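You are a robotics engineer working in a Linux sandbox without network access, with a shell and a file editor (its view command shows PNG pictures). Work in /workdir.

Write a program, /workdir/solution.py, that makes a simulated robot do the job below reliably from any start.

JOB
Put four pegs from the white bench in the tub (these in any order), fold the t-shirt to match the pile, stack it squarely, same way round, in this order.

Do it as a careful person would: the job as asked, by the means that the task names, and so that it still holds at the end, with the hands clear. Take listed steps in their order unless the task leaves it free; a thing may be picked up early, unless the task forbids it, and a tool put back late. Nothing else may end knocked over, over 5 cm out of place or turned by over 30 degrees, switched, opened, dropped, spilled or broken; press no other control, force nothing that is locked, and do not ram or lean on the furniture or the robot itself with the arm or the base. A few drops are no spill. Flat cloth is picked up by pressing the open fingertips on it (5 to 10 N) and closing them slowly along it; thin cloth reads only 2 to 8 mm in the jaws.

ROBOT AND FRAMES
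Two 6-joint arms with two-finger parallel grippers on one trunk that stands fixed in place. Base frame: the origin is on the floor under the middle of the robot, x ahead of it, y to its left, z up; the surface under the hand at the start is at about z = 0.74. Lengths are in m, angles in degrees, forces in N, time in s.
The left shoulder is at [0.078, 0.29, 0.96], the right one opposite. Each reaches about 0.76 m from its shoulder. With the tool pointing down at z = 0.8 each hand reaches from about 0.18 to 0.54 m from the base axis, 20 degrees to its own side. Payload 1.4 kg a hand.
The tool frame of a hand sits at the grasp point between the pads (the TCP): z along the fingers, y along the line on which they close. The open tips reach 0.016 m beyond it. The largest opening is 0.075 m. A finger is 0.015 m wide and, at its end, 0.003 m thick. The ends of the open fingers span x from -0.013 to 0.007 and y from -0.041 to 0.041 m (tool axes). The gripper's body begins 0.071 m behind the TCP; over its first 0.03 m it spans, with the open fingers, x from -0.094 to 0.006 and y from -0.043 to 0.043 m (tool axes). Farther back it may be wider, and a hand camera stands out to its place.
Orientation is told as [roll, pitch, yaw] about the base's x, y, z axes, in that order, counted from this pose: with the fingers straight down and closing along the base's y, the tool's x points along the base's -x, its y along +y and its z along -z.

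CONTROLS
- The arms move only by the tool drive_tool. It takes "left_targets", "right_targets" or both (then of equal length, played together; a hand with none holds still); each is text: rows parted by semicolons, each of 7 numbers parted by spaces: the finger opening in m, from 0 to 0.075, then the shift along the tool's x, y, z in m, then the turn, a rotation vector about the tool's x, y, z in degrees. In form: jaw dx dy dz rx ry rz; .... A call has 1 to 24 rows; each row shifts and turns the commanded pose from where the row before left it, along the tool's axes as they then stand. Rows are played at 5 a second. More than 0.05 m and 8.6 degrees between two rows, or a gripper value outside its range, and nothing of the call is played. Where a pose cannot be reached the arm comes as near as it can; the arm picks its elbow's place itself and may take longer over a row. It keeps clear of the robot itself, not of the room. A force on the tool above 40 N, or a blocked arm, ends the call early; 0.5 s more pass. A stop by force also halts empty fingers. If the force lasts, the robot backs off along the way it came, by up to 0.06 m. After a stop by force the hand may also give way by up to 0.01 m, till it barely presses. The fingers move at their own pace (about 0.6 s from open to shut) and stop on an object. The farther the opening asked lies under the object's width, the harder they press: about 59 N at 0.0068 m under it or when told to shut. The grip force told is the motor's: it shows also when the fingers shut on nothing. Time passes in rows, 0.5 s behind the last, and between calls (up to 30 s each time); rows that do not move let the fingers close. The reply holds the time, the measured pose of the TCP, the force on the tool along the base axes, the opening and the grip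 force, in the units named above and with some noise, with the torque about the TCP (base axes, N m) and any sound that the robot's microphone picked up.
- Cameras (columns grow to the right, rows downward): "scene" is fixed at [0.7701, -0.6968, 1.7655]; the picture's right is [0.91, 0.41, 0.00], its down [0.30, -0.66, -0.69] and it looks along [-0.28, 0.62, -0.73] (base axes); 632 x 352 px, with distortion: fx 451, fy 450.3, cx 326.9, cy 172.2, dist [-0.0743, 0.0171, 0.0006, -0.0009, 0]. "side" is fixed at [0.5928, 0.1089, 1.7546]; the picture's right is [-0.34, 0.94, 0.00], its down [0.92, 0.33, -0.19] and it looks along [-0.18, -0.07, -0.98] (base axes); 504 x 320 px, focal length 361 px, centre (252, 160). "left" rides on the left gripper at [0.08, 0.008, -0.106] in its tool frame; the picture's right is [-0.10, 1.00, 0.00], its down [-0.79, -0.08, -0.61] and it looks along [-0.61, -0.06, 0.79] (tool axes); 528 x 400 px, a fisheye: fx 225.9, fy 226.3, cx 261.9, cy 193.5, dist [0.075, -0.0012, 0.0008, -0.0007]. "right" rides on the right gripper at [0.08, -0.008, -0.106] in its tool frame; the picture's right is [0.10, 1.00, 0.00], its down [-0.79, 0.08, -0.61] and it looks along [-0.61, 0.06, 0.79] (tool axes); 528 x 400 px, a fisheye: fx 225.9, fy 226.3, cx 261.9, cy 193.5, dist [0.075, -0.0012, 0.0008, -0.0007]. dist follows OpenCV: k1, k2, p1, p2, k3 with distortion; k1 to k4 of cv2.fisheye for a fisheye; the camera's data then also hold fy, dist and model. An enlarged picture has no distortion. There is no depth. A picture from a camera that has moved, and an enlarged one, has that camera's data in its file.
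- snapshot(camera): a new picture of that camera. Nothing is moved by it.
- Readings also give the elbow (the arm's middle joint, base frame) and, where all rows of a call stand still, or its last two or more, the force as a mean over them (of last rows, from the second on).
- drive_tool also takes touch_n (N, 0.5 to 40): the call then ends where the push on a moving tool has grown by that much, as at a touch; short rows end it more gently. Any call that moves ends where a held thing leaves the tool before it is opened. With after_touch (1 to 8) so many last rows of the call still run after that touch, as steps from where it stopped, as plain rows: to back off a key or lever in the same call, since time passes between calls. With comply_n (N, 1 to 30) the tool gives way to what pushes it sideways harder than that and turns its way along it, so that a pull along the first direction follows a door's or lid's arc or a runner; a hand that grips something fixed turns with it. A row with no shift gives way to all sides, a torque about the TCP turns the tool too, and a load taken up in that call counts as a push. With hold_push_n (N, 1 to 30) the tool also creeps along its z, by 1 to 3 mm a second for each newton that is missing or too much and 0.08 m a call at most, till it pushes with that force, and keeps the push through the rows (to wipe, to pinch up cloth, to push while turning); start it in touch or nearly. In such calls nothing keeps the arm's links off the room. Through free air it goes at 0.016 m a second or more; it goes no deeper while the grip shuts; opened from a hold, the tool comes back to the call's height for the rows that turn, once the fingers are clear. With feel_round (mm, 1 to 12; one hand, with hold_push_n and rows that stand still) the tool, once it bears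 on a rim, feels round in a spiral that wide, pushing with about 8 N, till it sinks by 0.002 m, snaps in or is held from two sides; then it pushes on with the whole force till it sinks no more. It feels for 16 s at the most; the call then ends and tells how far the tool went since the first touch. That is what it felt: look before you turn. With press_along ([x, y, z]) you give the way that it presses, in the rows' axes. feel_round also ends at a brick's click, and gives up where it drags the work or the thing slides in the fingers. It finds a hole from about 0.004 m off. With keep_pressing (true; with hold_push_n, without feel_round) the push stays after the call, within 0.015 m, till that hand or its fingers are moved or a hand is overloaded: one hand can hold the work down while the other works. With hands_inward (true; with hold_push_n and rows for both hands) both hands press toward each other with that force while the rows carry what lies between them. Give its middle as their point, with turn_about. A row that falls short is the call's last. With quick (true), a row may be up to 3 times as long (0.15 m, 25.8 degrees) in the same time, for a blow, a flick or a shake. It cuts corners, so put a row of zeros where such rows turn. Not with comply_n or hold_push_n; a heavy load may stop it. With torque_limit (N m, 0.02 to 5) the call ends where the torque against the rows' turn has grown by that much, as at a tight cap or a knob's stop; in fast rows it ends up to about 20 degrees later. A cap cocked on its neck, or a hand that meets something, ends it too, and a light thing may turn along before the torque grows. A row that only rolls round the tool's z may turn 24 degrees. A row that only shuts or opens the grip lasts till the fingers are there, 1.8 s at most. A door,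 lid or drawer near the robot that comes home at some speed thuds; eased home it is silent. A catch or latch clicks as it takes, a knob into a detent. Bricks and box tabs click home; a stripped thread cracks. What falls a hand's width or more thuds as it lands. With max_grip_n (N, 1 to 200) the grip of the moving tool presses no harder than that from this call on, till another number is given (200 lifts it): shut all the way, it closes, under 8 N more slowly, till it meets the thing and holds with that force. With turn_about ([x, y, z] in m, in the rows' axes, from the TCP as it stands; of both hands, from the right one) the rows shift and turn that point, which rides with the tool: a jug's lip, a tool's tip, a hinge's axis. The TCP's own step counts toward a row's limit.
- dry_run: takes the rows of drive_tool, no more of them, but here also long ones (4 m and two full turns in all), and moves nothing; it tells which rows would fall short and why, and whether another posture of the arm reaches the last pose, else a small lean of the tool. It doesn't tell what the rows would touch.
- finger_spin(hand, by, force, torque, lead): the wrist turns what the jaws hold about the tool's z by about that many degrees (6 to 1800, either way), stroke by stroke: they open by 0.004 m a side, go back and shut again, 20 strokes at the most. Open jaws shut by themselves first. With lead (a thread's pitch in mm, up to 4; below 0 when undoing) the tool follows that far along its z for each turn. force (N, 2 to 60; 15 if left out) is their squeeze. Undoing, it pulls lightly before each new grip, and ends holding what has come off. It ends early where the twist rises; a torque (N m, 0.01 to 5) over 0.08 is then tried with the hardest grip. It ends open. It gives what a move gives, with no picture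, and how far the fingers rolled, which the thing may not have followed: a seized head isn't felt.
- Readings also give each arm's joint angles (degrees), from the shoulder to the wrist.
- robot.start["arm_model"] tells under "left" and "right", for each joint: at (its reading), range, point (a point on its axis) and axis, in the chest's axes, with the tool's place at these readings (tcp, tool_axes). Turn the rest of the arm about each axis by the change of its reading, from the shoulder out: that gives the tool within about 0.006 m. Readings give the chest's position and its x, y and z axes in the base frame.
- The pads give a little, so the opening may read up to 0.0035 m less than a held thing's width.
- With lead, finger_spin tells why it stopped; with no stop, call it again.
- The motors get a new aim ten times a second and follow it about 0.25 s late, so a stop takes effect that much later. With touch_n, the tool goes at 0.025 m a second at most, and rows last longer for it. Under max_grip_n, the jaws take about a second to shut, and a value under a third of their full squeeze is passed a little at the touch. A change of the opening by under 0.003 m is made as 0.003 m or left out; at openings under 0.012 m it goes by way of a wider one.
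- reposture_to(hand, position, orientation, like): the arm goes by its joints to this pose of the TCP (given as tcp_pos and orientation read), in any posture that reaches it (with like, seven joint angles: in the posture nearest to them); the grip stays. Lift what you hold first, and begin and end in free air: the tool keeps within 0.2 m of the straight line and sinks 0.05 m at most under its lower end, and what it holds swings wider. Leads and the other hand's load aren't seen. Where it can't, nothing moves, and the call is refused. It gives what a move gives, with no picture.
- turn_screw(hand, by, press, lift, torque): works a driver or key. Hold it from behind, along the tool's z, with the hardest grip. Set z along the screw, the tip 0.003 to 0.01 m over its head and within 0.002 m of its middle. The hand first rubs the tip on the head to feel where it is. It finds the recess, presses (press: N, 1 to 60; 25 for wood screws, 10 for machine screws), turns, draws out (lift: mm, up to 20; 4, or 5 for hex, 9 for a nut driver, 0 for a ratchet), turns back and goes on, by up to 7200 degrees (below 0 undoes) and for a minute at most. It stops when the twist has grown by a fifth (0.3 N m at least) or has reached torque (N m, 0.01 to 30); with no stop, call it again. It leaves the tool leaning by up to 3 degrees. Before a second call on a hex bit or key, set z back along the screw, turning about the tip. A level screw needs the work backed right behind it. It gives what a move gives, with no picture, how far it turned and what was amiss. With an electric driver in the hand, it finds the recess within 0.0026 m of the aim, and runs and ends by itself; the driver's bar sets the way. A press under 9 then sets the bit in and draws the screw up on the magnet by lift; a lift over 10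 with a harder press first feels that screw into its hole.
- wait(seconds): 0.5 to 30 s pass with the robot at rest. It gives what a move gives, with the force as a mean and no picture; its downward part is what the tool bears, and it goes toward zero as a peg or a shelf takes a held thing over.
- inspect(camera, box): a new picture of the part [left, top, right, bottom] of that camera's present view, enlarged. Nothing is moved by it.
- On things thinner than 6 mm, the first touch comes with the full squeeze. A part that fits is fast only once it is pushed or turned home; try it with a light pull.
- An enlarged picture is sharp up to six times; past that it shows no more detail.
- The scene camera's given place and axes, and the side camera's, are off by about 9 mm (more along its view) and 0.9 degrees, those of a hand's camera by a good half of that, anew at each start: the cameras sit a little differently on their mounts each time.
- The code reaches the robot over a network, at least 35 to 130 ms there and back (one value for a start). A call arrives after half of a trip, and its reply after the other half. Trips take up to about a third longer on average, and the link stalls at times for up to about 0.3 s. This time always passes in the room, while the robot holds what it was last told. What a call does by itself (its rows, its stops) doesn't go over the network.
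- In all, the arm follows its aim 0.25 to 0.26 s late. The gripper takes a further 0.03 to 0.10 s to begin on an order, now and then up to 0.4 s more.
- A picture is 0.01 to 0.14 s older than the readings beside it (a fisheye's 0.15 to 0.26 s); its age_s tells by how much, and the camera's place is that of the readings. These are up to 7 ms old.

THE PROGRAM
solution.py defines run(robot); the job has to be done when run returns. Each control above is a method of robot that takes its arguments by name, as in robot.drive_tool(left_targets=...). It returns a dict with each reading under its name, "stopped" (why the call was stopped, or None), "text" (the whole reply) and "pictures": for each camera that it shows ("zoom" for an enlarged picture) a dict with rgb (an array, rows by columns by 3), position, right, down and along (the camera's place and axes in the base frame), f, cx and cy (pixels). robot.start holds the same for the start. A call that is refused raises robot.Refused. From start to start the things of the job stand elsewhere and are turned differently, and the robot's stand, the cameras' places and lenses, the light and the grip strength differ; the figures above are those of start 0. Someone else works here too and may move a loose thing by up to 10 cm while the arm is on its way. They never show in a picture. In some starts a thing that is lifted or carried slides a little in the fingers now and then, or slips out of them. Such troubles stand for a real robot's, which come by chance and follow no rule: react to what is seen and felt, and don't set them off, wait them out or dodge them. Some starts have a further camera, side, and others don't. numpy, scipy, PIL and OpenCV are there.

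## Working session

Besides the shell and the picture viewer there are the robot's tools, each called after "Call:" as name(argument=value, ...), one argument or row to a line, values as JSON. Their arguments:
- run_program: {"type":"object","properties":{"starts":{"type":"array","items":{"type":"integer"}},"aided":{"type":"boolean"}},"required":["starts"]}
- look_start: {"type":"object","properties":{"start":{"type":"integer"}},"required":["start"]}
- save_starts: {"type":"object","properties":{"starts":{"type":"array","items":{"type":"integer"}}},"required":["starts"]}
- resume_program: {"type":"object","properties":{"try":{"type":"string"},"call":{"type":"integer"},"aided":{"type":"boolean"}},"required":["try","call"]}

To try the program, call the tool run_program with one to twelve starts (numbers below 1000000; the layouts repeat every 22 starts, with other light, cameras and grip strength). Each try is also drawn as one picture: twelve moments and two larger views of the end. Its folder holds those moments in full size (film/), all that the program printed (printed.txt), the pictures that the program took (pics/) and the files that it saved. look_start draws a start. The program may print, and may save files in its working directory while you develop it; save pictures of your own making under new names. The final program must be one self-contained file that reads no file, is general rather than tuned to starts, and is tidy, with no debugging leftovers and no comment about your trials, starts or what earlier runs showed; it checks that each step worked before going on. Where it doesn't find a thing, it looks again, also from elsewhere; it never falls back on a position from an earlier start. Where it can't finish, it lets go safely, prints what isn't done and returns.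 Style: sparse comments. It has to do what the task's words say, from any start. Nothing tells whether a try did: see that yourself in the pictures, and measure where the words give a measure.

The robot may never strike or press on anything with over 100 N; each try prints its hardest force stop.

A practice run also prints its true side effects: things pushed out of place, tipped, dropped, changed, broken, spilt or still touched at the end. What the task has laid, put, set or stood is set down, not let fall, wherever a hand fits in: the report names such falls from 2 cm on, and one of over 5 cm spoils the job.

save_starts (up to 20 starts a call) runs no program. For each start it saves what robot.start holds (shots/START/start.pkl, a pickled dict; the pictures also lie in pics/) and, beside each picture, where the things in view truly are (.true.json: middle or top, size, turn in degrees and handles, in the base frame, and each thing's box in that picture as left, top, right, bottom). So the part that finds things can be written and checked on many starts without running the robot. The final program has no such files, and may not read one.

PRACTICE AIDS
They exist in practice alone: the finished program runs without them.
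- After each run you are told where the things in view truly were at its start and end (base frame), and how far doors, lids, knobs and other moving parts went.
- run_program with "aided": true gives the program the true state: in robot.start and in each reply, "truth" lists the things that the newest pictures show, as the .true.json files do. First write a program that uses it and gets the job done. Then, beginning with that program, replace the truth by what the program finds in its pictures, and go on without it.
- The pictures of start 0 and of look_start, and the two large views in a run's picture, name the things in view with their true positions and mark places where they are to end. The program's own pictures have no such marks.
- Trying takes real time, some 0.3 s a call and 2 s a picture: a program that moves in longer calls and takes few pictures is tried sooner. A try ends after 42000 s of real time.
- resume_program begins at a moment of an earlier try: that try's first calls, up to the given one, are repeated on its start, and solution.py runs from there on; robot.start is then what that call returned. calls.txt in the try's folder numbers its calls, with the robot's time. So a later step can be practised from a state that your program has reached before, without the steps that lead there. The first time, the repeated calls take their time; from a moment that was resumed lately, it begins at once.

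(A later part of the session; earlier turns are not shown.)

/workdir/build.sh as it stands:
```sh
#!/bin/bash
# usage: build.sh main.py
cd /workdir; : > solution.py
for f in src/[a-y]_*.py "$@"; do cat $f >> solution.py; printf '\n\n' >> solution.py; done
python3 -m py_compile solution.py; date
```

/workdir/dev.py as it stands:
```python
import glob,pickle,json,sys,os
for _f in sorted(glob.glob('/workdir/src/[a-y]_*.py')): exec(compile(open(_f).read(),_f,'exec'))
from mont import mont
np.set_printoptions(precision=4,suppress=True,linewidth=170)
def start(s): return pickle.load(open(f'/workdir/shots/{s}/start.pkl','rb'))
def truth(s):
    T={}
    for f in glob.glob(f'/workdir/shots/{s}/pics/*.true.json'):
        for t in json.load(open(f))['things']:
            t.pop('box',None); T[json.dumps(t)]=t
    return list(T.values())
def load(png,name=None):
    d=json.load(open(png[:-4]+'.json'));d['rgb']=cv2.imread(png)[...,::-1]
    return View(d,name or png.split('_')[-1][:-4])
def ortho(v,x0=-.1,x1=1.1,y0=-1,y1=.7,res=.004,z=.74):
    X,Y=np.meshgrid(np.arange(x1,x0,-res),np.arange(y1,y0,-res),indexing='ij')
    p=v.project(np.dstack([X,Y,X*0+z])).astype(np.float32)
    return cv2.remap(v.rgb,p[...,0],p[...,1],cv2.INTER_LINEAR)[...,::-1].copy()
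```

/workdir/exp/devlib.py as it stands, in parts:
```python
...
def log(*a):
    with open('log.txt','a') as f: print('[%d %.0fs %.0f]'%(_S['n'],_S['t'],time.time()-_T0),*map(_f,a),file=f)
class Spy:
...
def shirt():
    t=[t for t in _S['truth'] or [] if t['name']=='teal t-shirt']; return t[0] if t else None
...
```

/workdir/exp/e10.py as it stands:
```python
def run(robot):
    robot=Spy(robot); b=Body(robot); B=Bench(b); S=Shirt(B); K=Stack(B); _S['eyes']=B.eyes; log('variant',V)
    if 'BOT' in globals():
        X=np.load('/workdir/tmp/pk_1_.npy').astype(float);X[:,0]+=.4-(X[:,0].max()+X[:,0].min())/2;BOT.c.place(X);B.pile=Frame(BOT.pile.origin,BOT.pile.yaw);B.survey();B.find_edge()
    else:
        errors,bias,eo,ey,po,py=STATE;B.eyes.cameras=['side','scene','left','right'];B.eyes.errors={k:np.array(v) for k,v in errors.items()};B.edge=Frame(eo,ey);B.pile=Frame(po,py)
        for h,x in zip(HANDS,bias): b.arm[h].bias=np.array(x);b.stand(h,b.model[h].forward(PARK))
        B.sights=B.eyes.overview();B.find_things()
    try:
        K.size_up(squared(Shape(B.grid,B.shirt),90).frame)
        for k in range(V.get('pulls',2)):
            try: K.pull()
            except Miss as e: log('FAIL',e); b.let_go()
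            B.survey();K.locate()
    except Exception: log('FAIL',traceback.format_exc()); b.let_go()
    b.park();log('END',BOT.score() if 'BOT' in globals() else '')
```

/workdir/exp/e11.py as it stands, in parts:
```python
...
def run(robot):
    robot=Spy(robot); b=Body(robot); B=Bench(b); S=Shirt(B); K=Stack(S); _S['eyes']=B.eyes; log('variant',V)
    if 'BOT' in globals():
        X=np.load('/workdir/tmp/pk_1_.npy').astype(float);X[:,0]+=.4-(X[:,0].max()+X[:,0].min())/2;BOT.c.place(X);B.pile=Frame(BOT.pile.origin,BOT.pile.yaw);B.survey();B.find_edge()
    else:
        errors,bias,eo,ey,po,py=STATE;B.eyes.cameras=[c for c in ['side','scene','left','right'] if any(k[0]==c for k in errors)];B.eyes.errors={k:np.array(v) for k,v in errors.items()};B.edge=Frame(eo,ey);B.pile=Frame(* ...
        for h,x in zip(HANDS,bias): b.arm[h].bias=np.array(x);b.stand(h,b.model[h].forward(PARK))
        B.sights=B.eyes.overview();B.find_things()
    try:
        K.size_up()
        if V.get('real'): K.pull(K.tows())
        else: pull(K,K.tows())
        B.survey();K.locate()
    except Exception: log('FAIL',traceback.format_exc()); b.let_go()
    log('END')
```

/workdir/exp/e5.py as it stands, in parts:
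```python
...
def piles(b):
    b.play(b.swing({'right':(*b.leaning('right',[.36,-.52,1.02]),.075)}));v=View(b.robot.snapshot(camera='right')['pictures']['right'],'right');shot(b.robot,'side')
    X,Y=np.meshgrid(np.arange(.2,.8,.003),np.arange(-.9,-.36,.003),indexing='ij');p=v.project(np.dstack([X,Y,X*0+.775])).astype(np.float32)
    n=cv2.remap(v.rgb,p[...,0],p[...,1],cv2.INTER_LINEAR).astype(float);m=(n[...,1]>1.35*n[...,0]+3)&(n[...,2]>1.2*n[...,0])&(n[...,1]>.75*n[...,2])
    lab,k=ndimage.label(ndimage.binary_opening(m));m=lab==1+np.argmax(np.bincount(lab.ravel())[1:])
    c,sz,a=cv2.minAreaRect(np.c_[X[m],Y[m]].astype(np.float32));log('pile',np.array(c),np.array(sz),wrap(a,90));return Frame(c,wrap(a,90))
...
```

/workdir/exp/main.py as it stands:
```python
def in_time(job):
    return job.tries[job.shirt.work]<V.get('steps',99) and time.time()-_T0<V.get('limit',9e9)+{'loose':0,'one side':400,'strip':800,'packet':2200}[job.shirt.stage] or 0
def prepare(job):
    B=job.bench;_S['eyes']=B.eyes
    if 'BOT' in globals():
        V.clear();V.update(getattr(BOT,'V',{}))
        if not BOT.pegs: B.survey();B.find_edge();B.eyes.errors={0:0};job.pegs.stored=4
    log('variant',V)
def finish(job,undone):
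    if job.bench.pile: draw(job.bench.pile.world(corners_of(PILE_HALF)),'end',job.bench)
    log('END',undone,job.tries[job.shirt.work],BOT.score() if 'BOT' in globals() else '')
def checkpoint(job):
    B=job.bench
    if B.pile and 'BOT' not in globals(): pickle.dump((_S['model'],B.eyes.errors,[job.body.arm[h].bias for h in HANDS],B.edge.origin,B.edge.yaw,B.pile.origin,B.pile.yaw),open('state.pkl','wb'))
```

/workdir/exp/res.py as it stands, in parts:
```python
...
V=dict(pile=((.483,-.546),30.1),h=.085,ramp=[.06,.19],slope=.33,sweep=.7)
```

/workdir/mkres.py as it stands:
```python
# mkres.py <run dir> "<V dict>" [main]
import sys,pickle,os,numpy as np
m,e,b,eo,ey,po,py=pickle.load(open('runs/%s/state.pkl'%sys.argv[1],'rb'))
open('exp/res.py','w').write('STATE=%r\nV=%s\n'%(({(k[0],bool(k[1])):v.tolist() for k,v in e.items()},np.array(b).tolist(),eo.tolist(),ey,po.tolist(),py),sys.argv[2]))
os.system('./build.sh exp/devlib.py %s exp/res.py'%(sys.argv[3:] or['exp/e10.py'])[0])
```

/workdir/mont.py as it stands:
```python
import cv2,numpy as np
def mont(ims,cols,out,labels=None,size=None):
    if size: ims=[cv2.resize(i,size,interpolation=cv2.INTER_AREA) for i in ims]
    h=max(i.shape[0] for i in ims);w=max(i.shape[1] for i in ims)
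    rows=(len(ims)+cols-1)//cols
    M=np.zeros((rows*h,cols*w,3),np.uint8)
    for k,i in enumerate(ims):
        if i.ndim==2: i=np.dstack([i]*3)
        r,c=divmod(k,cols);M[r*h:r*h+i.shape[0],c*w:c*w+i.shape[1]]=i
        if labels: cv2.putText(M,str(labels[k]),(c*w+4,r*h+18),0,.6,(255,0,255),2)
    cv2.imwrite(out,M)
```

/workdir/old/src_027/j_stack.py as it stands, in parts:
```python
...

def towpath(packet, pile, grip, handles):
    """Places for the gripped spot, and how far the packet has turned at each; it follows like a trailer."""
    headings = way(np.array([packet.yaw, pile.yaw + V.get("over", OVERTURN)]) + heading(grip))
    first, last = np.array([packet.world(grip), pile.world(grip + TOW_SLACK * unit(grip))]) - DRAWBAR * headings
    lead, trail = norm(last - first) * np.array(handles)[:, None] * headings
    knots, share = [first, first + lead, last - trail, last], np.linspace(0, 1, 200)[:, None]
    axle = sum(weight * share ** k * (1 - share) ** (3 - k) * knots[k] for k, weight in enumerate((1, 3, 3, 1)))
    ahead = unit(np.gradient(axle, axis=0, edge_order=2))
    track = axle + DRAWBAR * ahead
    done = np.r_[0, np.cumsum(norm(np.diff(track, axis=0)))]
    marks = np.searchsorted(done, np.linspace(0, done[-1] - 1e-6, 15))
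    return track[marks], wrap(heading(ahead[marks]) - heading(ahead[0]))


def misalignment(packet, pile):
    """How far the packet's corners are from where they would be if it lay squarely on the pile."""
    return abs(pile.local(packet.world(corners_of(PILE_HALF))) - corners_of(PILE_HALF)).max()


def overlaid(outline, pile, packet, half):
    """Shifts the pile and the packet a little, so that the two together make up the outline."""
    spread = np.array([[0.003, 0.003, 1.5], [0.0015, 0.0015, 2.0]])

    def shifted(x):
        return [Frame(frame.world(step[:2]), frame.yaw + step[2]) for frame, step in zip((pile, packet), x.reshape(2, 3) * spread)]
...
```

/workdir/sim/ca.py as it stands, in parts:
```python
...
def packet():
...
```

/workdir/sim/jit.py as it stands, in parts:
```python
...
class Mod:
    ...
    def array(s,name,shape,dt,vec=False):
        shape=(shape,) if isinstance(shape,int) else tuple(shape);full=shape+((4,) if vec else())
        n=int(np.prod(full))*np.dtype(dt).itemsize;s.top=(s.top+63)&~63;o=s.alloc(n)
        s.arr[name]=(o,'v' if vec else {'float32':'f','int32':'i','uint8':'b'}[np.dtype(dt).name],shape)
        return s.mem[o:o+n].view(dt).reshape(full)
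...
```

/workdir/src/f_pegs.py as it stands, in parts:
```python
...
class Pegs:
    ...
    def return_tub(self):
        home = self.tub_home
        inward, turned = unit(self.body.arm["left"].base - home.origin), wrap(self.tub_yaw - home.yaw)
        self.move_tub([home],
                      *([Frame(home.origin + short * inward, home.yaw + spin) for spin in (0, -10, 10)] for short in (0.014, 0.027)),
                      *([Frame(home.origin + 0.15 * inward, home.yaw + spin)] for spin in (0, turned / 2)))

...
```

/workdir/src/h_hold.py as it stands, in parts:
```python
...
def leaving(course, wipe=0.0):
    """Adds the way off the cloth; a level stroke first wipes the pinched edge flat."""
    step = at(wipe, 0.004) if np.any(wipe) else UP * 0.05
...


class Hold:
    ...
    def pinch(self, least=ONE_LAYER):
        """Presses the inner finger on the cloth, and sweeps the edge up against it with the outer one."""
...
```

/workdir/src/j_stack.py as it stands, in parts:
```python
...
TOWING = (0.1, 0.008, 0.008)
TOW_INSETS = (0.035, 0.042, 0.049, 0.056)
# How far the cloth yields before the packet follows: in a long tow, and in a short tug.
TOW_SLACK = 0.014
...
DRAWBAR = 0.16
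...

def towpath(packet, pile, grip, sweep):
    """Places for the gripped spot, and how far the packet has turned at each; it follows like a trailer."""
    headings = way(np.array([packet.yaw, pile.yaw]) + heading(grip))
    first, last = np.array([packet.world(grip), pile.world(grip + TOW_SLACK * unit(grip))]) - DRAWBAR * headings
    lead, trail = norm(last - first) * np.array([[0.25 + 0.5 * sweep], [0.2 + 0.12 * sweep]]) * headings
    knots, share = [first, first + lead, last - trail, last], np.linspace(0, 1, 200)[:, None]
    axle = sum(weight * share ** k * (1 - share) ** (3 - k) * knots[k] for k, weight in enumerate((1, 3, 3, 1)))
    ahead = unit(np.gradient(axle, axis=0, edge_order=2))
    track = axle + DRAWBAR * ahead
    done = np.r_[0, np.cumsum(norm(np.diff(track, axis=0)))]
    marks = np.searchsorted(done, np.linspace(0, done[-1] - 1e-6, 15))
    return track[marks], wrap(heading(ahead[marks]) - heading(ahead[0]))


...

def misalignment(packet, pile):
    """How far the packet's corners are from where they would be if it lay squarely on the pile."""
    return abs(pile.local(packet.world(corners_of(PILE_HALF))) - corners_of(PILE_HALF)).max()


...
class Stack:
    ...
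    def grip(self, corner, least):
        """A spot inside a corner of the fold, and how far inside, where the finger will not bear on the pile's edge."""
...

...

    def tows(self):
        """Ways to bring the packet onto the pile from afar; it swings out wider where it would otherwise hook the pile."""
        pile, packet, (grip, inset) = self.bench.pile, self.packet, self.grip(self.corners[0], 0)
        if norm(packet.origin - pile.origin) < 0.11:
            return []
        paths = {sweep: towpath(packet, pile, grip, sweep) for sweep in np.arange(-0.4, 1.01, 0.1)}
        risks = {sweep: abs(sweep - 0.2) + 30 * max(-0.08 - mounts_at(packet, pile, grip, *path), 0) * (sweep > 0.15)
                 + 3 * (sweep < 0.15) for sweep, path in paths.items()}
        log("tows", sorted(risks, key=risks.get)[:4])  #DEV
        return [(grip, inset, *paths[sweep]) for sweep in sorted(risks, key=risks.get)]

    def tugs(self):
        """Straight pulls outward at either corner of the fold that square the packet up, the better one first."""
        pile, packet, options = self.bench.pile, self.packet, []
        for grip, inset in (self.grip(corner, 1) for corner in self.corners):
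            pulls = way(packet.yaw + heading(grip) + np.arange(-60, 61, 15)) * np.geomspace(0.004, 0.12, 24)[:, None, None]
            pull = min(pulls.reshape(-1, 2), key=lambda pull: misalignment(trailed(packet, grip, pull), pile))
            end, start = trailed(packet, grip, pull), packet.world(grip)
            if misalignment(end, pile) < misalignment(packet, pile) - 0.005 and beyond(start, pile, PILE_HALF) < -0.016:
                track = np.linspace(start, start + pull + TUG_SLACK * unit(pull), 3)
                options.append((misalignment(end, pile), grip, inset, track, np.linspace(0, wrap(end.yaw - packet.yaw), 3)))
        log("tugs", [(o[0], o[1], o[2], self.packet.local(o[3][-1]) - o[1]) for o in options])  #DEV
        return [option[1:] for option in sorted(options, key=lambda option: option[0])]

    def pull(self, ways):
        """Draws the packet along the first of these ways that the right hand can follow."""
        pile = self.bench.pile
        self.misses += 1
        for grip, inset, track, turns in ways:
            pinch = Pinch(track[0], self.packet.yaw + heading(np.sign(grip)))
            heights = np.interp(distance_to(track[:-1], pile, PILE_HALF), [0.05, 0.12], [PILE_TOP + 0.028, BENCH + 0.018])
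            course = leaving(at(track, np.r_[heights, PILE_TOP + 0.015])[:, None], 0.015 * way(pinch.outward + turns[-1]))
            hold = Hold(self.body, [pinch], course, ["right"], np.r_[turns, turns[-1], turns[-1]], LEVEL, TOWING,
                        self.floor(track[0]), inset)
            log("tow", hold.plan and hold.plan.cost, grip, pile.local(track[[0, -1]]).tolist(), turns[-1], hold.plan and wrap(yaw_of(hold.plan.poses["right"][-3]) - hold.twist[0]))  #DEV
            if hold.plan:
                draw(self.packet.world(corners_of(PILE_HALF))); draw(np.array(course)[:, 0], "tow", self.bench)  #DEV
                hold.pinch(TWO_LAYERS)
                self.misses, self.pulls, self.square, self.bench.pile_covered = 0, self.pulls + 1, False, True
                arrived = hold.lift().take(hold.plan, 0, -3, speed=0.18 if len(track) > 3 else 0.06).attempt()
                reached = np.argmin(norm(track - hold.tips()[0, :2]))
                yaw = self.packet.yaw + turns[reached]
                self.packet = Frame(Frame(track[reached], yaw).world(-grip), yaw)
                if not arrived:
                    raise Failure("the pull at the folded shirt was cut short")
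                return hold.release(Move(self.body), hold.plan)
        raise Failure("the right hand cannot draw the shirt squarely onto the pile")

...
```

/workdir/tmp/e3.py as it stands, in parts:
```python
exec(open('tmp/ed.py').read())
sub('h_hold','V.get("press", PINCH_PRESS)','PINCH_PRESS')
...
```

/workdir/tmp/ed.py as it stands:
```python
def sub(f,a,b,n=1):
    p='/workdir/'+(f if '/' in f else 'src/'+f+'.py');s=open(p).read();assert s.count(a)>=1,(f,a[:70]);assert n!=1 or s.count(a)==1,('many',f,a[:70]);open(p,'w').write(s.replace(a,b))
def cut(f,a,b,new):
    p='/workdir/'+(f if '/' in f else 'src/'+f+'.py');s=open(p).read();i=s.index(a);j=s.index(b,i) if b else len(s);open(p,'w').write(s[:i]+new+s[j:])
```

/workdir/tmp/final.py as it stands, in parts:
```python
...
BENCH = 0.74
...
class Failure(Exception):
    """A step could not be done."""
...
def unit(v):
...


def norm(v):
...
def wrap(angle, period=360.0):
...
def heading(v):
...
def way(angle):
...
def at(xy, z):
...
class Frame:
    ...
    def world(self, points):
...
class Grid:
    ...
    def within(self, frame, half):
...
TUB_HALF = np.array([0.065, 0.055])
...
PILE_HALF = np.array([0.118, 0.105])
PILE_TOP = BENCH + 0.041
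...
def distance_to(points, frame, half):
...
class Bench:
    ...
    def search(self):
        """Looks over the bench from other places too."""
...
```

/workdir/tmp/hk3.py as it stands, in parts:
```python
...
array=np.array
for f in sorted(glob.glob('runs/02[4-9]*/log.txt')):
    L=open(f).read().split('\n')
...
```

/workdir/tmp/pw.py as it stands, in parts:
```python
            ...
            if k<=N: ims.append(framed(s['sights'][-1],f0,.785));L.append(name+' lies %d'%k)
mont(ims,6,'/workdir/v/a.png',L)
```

View /workdir/v/a.png

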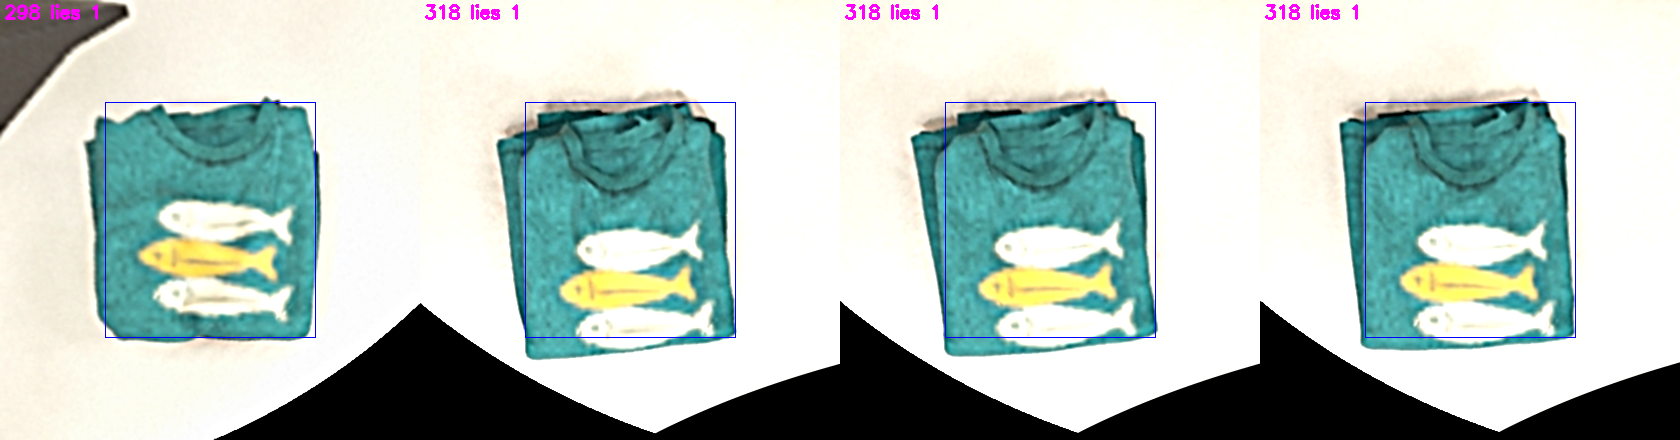

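```bash
cd /workdir; export OPENBLAS_NUM_THREADS=1; python3 - <<'E'
import re,glob
for d in sorted(glob.glob('/workdir/runs/029_start*')+glob.glob('/workdir/runs/027_start*')):
    L=open(d+'/log.txt').read().split('\n')
    for i,l in enumerate(L):
        if '] tow ' in l and 'None' not in l and abs(float(l.split()[-2]))>40:
            s=re.search(r'tows \[([-\d.]+)',L[i-1]);q=next((x for x in L[i:i+16] if '] lies ' in x),'')
            print(d[-12:],s and s.group(1),l.split()[-2],q[q.find('lies'):][:110])
exec(open('tmp/ed.py').read())
cut('j_stack','def towpath(','def misalignment','''def towpath(packet, pile, grip, handles):
    """Places for the gripped spot, and how far the packet has turned at each; it follows like a trailer."""
    # After a slight bend the packet lags behind the path's heading, which therefore has to turn a little farther.
    overturn = np.interp(wrap(pile.yaw - packet.yaw), [-120, -60], [0, OVERTURN])
    headings = way(np.array([packet.yaw, pile.yaw + overturn]) + heading(grip))
    first, last = np.array([packet.world(grip), pile.world(grip + TOW_SLACK * unit(grip))]) - DRAWBAR * headings
    lead, trail = norm(last - first) * np.array(handles)[:, None] * headings
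    knots, share = [first, first + lead, last - trail, last], np.linspace(0, 1, 200)[:, None]
    axle = sum(weight * share ** k * (1 - share) ** (3 - k) * knots[k] for k, weight in enumerate((1, 3, 3, 1)))
    ahead = unit(np.gradient(axle, axis=0, edge_order=2))
    track = axle + DRAWBAR * ahead
    done = np.r_[0, np.cumsum(norm(np.diff(track, axis=0)))]
    marks = np.searchsorted(done, np.linspace(0, done[-1] - 1e-6, 15))
    return track[marks], wrap(heading(ahead[marks]) - heading(ahead[0]))


def tow_heights(track, pile):
    """The corner is held high where the fold climbs the pile, lest it shove it, and is then laid down gradually."""
    to_go = np.r_[np.cumsum(norm(np.diff(track, axis=0))[::-1])[::-1], 0]
    return np.minimum(np.interp(distance_to(track, pile, PILE_HALF), [0.06, 0.19], [PILE_TOP + 0.085, BENCH + 0.018]),
                      PILE_TOP + np.interp(to_go, [0, 0.005, 0.05, 0.22], [0.015, 0.028, 0.028, 0.085]))


''')
cut('j_stack','    def tows(self):','    def tugs(self)','''    def tows(self):
        """Ways to bring the packet onto the pile from afar; the later ones need less reach."""
        pile, packet, (grip, inset) = self.bench.pile, self.packet, self.grip(self.corners[0], 0)
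        if norm(packet.origin - pile.origin) < 0.11:
            return []
        return [(grip, inset, *towpath(packet, pile, grip, handles)) for handles in TOW_HANDLES]

''')
sub('j_stack','''            heights = np.interp(distance_to(track[:-1], pile, PILE_HALF), [0.05, 0.12], [PILE_TOP + 0.028, BENCH + 0.018])
            course = leaving(at(track, np.r_[heights, PILE_TOP + 0.015])[:, None], 0.015 * way(pinch.outward + turns[-1]))
''','''            course = leaving(at(track, tow_heights(track, pile))[:, None], 0.015 * way(pinch.outward + turns[-1]))
''')
sub('j_stack','TOW_INSETS =','OVERTURN = -9\n# The lengths of the handles of the tow\'s Bezier curve, as shares of its chord.\nTOW_HANDLES = ((0.35, 0.225), (0.25, 0.2), (0.15, 0.175), (0.05, 0.15))\nTOW_INSETS =')
sub('exp/e11.py',"robot=Spy(robot); b=Body","globals().update(V.get('G',{})); robot=Spy(robot); b=Body")
E
python3 mkres.py 029_start318 "dict(pile=((.483,-.546),30.1),real=1)" exp/e11.py
```

```text
027_start221 None -85.9293 lies 1 [-0.001 -0.024] -2.0579 -3.5054 off 0.028 [-0.121 -0.13 ] [0.117 0.107] pile moved [0.005 0.008] -0.091
027_start224 None -97.5001 lies 1 [ 0.006 -0.009] -7.357 -6.6924 off 0.0253 [-0.126 -0.115] [0.11  0.111] pile moved [ 0.001 -0.005] -0.1
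027_start224 None -91.4613 lies 1 [ 0.002 -0.017] -8.2887 -7.2141 off 0.0352 [-0.124 -0.126] [0.126 0.108] pile moved [0.001 0.013] 4.595
027_start225 None -75.4383 lies 1 [ 0.003 -0.011] -4.4765 -5.0967 off 0.0207 [-0.126 -0.119] [0.113 0.107] pile moved [0.01  0.001] -2.21
027_start227 None -112.4456 lies 1 [ 0.006 -0.014] -9.7282 -7.4309 off 0.0355 [-0.112 -0.111] [0.121 0.107] pile moved [-0.003 -0.004] 0.9
027_start232 None -123.5189 lies 1 [-0.005 -0.014] -8.1249 -3.9456 off 0.0314 [-0.127 -0.127] [0.129 0.095] pile moved [-0.005 -0.   ] -0.
027_start233 None -118.8321 lies 1 [ 0.003 -0.008] -2.1357 -2.8408 off 0.0124 [-0.12  -0.122] [0.126 0.107] pile moved [ 0.004 -0.001] 0.1
027_start234 None -112.2555 lies 1 [ 0.013 -0.015] -6.6855 -9.0668 off 0.0293 [-0.119 -0.126] [0.139 0.106] pile moved [ 0.007 -0.001] 0.0
027_start235 None -115.3824 lies 2 [-0.067 -0.033] -44.4836 -41.4721 off 0.1744 [-0.213 -0.155] [0.125 0.106] pile moved [ 0.008 -0.021] -
027_start237 None -91.2543 lies 1 [ 0.007 -0.021] -12.9337 -11.241 off 0.0496 [-0.126 -0.124] [0.129 0.107] pile moved [-0.001 -0.005] 0.
027_start239 None -91.2543 lies 1 [ 0.003 -0.007] -2.2685 -4.6925 off 0.0113 [-0.119 -0.116] [0.123 0.107] pile moved [ 0.003 -0.001] 1.2
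027_start241 None -80.2368 lies 1 [-0.009 -0.017] -8.8892 -8.4017 off 0.0365 [-0.123 -0.113] [0.12  0.107] pile moved [0.001 0.01 ] 5.638
029_start298 0.7 -121.3939 lies 1 [-0.007 -0.007] -15.9808 -12.1831 off 0.0433 [-0.181 -0.17 ] [0.124 0.13 ] pile moved [ 0.002 -0.015] -
029_start298 1.0 -147.4175 lies 1 [ 0.003 -0.001] -4.5269 -5.111 off 0.0118 [-0.121 -0.118] [0.146 0.147] pile moved [0.004 0.004] -0.361
029_start298 1.0 -148.7112 lies 1 [0.002 0.003] -2.185 -3.4642 off 0.0079 [-0.128 -0.119] [0.147 0.146] pile moved [0. 0.] -0.0237 rough 
029_start298 1.0 -147.9567 lies 1 [-0.013  0.016] 2.4406 2.1212 off 0.0207 [-0.134 -0.118] [0.148 0.147] pile moved [0.    0.001] -0.1372
029_start300 0.5 -109.4851 lies 1 [ 0.001 -0.014] -10.6924 -9.6115 off 0.0377 [-0.159 -0.169] [0.132 0.117] pile moved [ 0.004 -0.004] 0.
029_start300 0.7 -127.1651 lies 1 [ 0.003 -0.   ] 1.7253 2.8224 off 0.0065 [-0.135 -0.175] [0.149 0.147] pile moved [0. 0.] 0.0 rough 0.0
029_start300 0.8 -147.764 lies 1 [-0.001 -0.012] -9.0811 -4.4068 off 0.0316 [-0.125 -0.182] [0.146 0.154] pile moved [ 0.015 -0.005] -1.
029_start300 0.3 -115.5331 lies 1 [-0.008 -0.007] 0.2439 1.0568 off 0.0083 [-0.131 -0.188] [0.13  0.133] pile moved [ 0.016 -0.006] -1.41
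029_start300 0.4 -112.7344 lies 1 [-0.008 -0.007] 0.2439 1.0568 off 0.0083 [-0.131 -0.188] [0.13  0.133] pile moved [ 0.016 -0.006] -1.41
029_start301 0.7 -107.3114 lies 1 [ 0.015 -0.004] -11.2748 -12.8161 off 0.0381 [-0.125 -0.112] [0.14  0.119] pile moved [ 0.003 -0.015] -
029_start304 0.2 -83.3286 lies 1 [-0.005  0.005] 1.9203 0.3283 off 0.0095 [-0.121 -0.107] [0.127 0.129] pile moved [-0.  0.] 0.0334 roug
029_start307 0.2 -72.7733 lies 1 [-0.017  0.006] 6.798 6.6895 off 0.0302 [-0.148 -0.114] [0.119 0.129] pile moved [-0.002 -0.001] 0.068 
029_start307 0.2 -75.5052 lies 1 [-0.013  0.001] 5.5341 4.9989 off 0.0233 [-0.131 -0.117] [0.118 0.126] pile moved [-0.002 -0.002] -0.00
029_start308 0.4 -108.0263 lies 1 [-0.01   0.002] 2.2448 -0.151 off 0.0144 [-0.125 -0.115] [0.131 0.133] pile moved [-0.002  0.003] 0.151
029_start308 0.4 -107.2754 lies 1 [-0.003  0.006] 2.1909 1.4785 off 0.0107 [-0.124 -0.111] [0.126 0.128] pile moved [0. 0.] 0.0 rough 0.0
029_start312 0.3 -91.0469 lies 1 [0.001 0.006] 2.973 3.4714 off 0.0125 [-0.12  -0.107] [0.131 0.122] pile moved [0. 0.] 0.0 rough 0.041
029_start313 0.2 -74.1738 lies 1 [-0.009  0.003] 3.1678 2.6759 off 0.0146 [-0.128 -0.11 ] [0.127 0.121] pile moved [-0.001  0.002] 0.170
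029_start315 0.2 -109.9066 lies 1 [ 0.008 -0.006] -4.9224 -5.6551 off 0.017 [-0.116 -0.107] [0.129 0.11 ] pile moved [0.005 0.001] 0.2682
029_start316 0.6 -121.3135 lies 1 [0.008 0.   ] -2.0716 -3.4028 off 0.0118 [-0.12  -0.114] [0.134 0.121] pile moved [0.003 0.   ] 0.1487 
029_start318 0.2 -57.8909 lies 1 [-0.013  0.007] 6.7308 6.533 off 0.0258 [-0.137 -0.11 ] [0.12 0.13] pile moved [-0.003  0.003] 0.3569 r
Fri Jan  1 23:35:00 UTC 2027
```

Call:
resume_program(
  try="029_start318",
  call=203,
)

```text
start 318: the program ran to its end; ended at 340 s after 17 calls; force stops 0; side effects: none; picture: runs/037_start318/film.png
truly, at the start (base frame, m): peg middle [0.477, 0.222, 0.748], turned 11.0 degrees; peg tub top [0.41, 0.351, 0.744], turned -150.0 degrees; peg middle [0.573, 0.183, 0.748], turned -109.0 degrees; peg middle [0.485, 0.025, 0.748], turned -48.0 degrees; peg middle [0.683, 0.162, 0.748], turned 150.0 degrees; teal t-shirt middle [0.347, -0.211, 0.77], its own corners (two of the hem, then the upper outer ends) [[0.271, -0.238, 0.742], [0.353, -0.241, 0.745], [0.385, -0.289, 0.741], [0.251, -0.168, 0.741]], the middle of its top edge [0.442, -0.176, 0.749], 17% lying open; tub middle [0.41, 0.351, 0.765], turned -150.0 degrees
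truly, at the end (base frame, m): peg middle [0.492, 0.388, 0.752], turned -178.0 degrees; peg tub top [0.49, 0.379, 0.744], turned 179.0 degrees; peg middle [0.494, 0.361, 0.752], turned -2.0 degrees; peg middle [0.494, 0.408, 0.751], turned -5.0 degrees; peg middle [0.489, 0.364, 0.768], turned -3.0 degrees; teal t-shirt middle [0.495, -0.551, 0.793], its own corners (two of the hem, then the upper outer ends) [[0.571, -0.453, 0.785], [0.62, -0.55, 0.798], [0.497, -0.573, 0.786], [0.535, -0.558, 0.808]], the middle of its top edge [0.596, -0.522, 0.789], 29% lying open; folded teal t-shirt middle [0.488, -0.548, 0.771], turned -58.0 degrees; folded teal t-shirt middle [0.491, -0.556, 0.75], turned -61.0 degrees
```

```bash
cd /workdir; grep -h "variant\|tow \|pinched\|lies\|FAIL" runs/037_start318/log.txt | cut -c1-230; (echo "DIRS=['runs/035_start318','runs/036_start318','runs/037_start318'];N=1"; sed 's/R=.0016/R=.001/;s/mont(ims,6/ims=ims[:1]+ims[1::2];L=L[:1]+L[1::2];mont(ims,4/' tmp/pw.py) | python3 -
```

```text
[0 0s 0] variant {'pile': ((0.483, -0.546), 30.1), 'real': 1}
[8 321s 10] tow 0.4008 [-0.082 -0.082] [[0.2752, 0.4388], [-0.0916, -0.0916]] -67.098 -68.2658
[9 326s 48] pinched [[0.499, -0.034, 0.7439]] [0.0038] [5.9]
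[17 340s 156] lies 1 [ 0.01  -0.007] -5.1719 -6.2386 off 0.0201 [-0.116 -0.12 ] [0.138 0.111] pile moved [ 0. -0.] -0.0342 rough 0.0528
```

View /workdir/v/a.png

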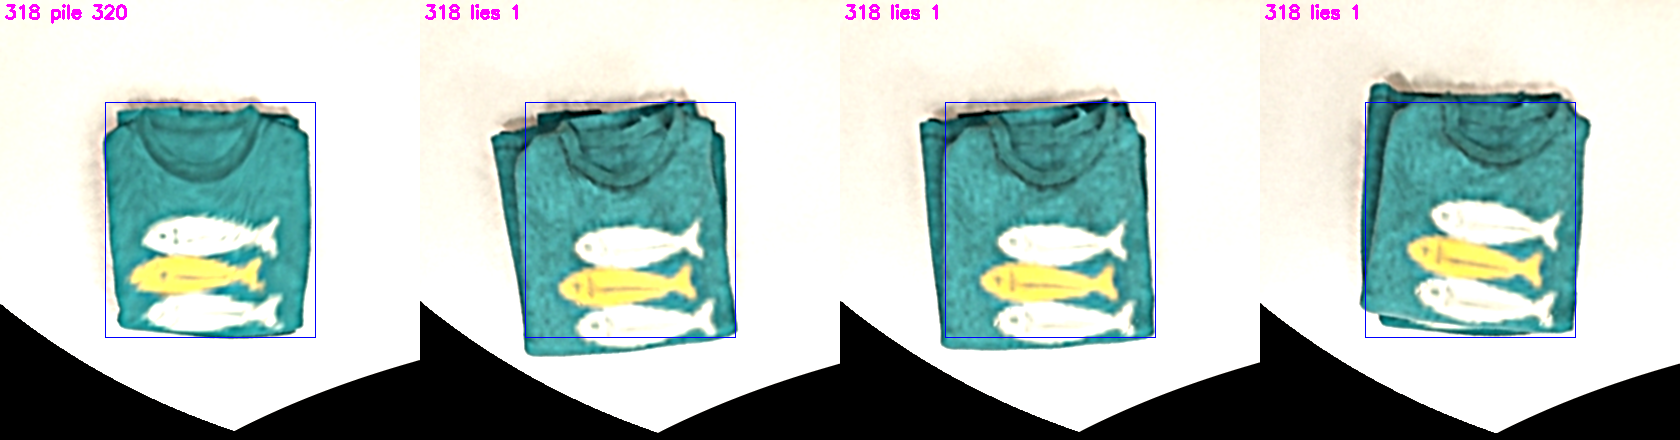

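```bash
cd /workdir; export OPENBLAS_NUM_THREADS=1; python3 - <<'E'
exec(open('tmp/ed.py').read())
sub('j_stack','[-120, -60], [0, OVERTURN])','[-125, -60], [-0.5, -6.5])')
sub('j_stack','OVERTURN = -9\n','')
sub('f_pegs','''        home = self.tub_home
        inward,''','''        home, shirt = self.tub_home, self.bench.shirt
        if shirt is not None and shirt[self.bench.grid.within(home, TUB_HALF)].any():
            raise Failure("the shirt lies on the tub's place")
        inward,''')
E
ls shots | tr '\n' ' '; ls shots/3/pics; python3 - <<'E'
exec(open('/workdir/dev.py').read())
for t in truth(3): print(t)
A=[cv2.imread(f) for f in sorted(glob.glob('shots/3/pics/*.png'))]
A=[cv2.resize(a,(int(a.shape[1]*480/a.shape[0]),480)) for a in A]
A+= [np.zeros_like(A[0])]*(4-len(A))
W=max(A[0].shape[1]+A[1].shape[1],A[2].shape[1]+A[3].shape[1])
R=[np.hstack(A[i:i+2]) for i in(0,2)]
cv2.imwrite('v/a.png',np.vstack([np.pad(r,((0,0),(0,W-r.shape[1]),(0,0))) for r in R]))
print(pickle.load(open('tmp/piles.pkl','rb')))
E
ls -d runs/*_start3 runs/*_start25
```

```text
0 1 10 100 100001 1001 11 12 12345 13 14 15 16 17 18 19 2 20 200003 2024 21 22 23 257 3 31337 333333 4 4000 4001 4002 4003 4004 4005 4006 4008 4009 4010 4011 4012 4013 4014 4015 4016 4017 4018 4019 4020 444445 5 500000 5003 54321 6 612345 7 777001 77777 8 850000 9 900001 9999 999999 000_left.json
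000_left.png
000_left.true.json
000_right.json
000_right.png
000_right.true.json
000_scene.json
000_scene.png
000_scene.true.json
000_side.json
000_side.png
000_side.true.json
{'name': 'peg', 'centre': [0.561, 0.082, 0.748], 'size': [0.078, 0.018, 0.016], 'yaw': 129.0, 'tilt': 0, 'foot_top_z': [0.74, 0.756]}
{'name': 'peg tub', 'top': [0.774, -0.106, 0.744], 'size': [0.124, 0.104], 'yaw': 17.0}
{'name': 'peg', 'centre': [0.483, 0.081, 0.748], 'size': [0.078, 0.018, 0.016], 'yaw': -40.0, 'tilt': 0, 'foot_top_z': [0.74, 0.756]}
{'name': 'peg', 'centre': [0.381, 0.128, 0.748], 'size': [0.078, 0.018, 0.016], 'yaw': 63.0, 'tilt': 0, 'foot_top_z': [0.74, 0.756]}
{'name': 'peg', 'centre': [0.675, 0.327, 0.748], 'size': [0.078, 0.018, 0.016], 'yaw': 180.0, 'tilt': 0, 'foot_top_z': [0.74, 0.756]}
{'name': 'teal t-shirt', 'centre': [0.343, -0.147, 0.77], 'corners': [[0.451, -0.197, 0.746], [0.355, -0.048, 0.749], [0.262, -0.041, 0.755], [0.32, -0.251, 0.753]], 'top_z': 0.828, 'own_corners': [[0.269, -0.118, 0.742], [0.329, -0.175, 0.745], [0.321, -0.231, 0.741], [0.299, -0.052, 0.741]], 'lies_open': 0.18, 'neck': [0.439, -0.184, 0.749]}
{'name': 'folded teal t-shirt', 'centre': [0.095, -0.298, 0.771], 'size': [0.215, 0.244, 0.021], 'yaw': -140.0, 'tilt': 0, 'foot_top_z': [0.761, 0.781]}
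{'name': 'folded teal t-shirt', 'centre': [0.084, -0.305, 0.75], 'size': [0.215, 0.244, 0.021], 'yaw': -143.0, 'tilt': 0, 'foot_top_z': [0.738, 0.762]}
{0: [0.449, -0.592, -16.0], 15: [0.583, -0.483, -12.0], 18: [0.384, -0.478, 15.0], 21: [0.473, -0.422, 19.0], 9: [0.486, -0.593, 15.0], 16: [0.396, -0.524, 9.0], 4: [0.526, -0.528, 0.0], 6: [0.443, -0.449, 13.0], 10: [0.486, -0.545, 33.0], 11: [0.471, -0.615, 0.0], 12: [0.51, -0.419, -24.0], 14: [0.473, -0.637, -15.0], 17: [0.433, -0.587, 10.0], 19: [0.474, -0.515, 6.0], 2: [0.535, -0.454, 18.0], 7: [0.366, -0.564, -9.0], 8: [0.365, -0.627, -29.0], 1: [0.46, -0.51, 11.0], 20: [0.497, -0.476, 19.0], 5: [0.4, -0.602, 16.0], 13: [0.439, -0.519, -22.0]}
runs/007_start3
runs/024_start25
runs/028_start25
```

View /workdir/v/a.png

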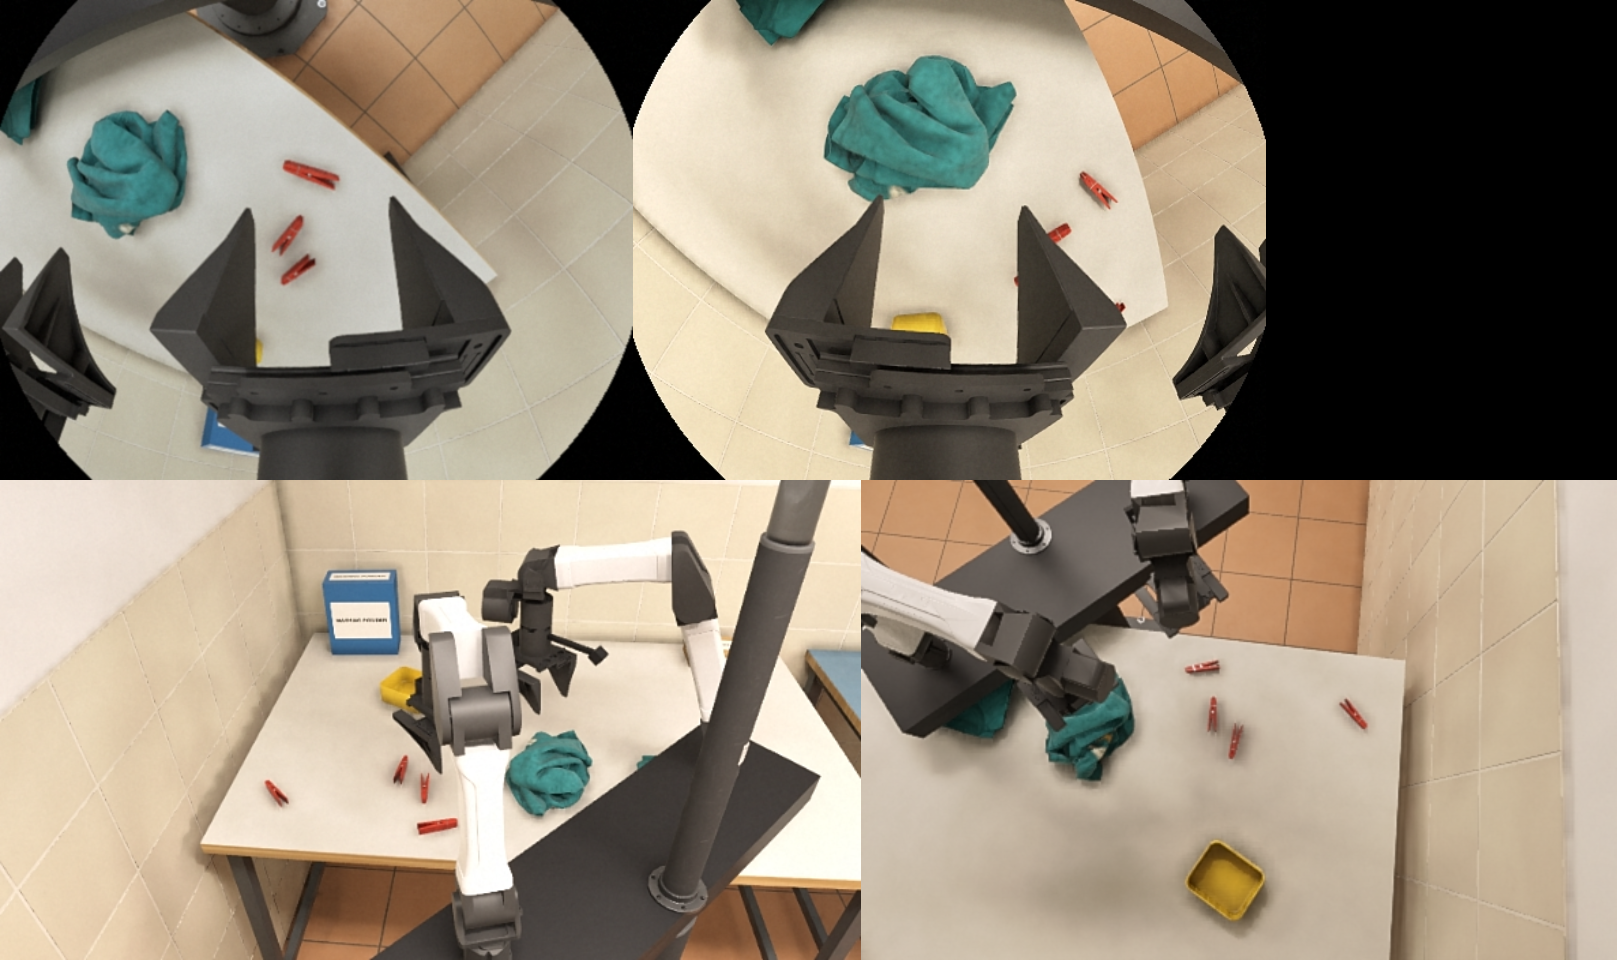

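```bash
cd /workdir && cat exp/v.py && cat build.sh final.sh && ./final.sh && wc -l solution.py && ls && ls -d runs/* 2>/dev/null | tail -5
```

```text
V=dict(limit=12500)
#!/bin/bash
# usage: build.sh main.py
cd /workdir; : > solution.py
for f in src/[a-y]_*.py "$@"; do cat $f >> solution.py; printf '\n\n' >> solution.py; done
python3 -m py_compile solution.py; date
#!/bin/bash
cd /workdir; for f in src/[a-y]_*.py; do cat $f; printf '\n\n'; done | grep -v '#DEV$' | sed -e :a -e '/^\n*$/{$d;N;ba' -e '}' > ${1:-solution.py}
python3 -m py_compile ${1:-solution.py}; wc -l ${1:-solution.py}; date
2072 solution.py
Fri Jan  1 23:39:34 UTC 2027
2072 solution.py
__pycache__
build.sh
dev.py
exp
fake.py
faketest.py
final.sh
mkres.py
mkwhich.py
mont.py
old
pc.py
pics
pv.py
runs
rv.py
shots
show.py
sim
solution.py
sq.py
src
start0
sv.py
tmp
v
runs/033_start298
runs/034_start298
runs/035_start318
runs/036_start318
runs/037_start318
```

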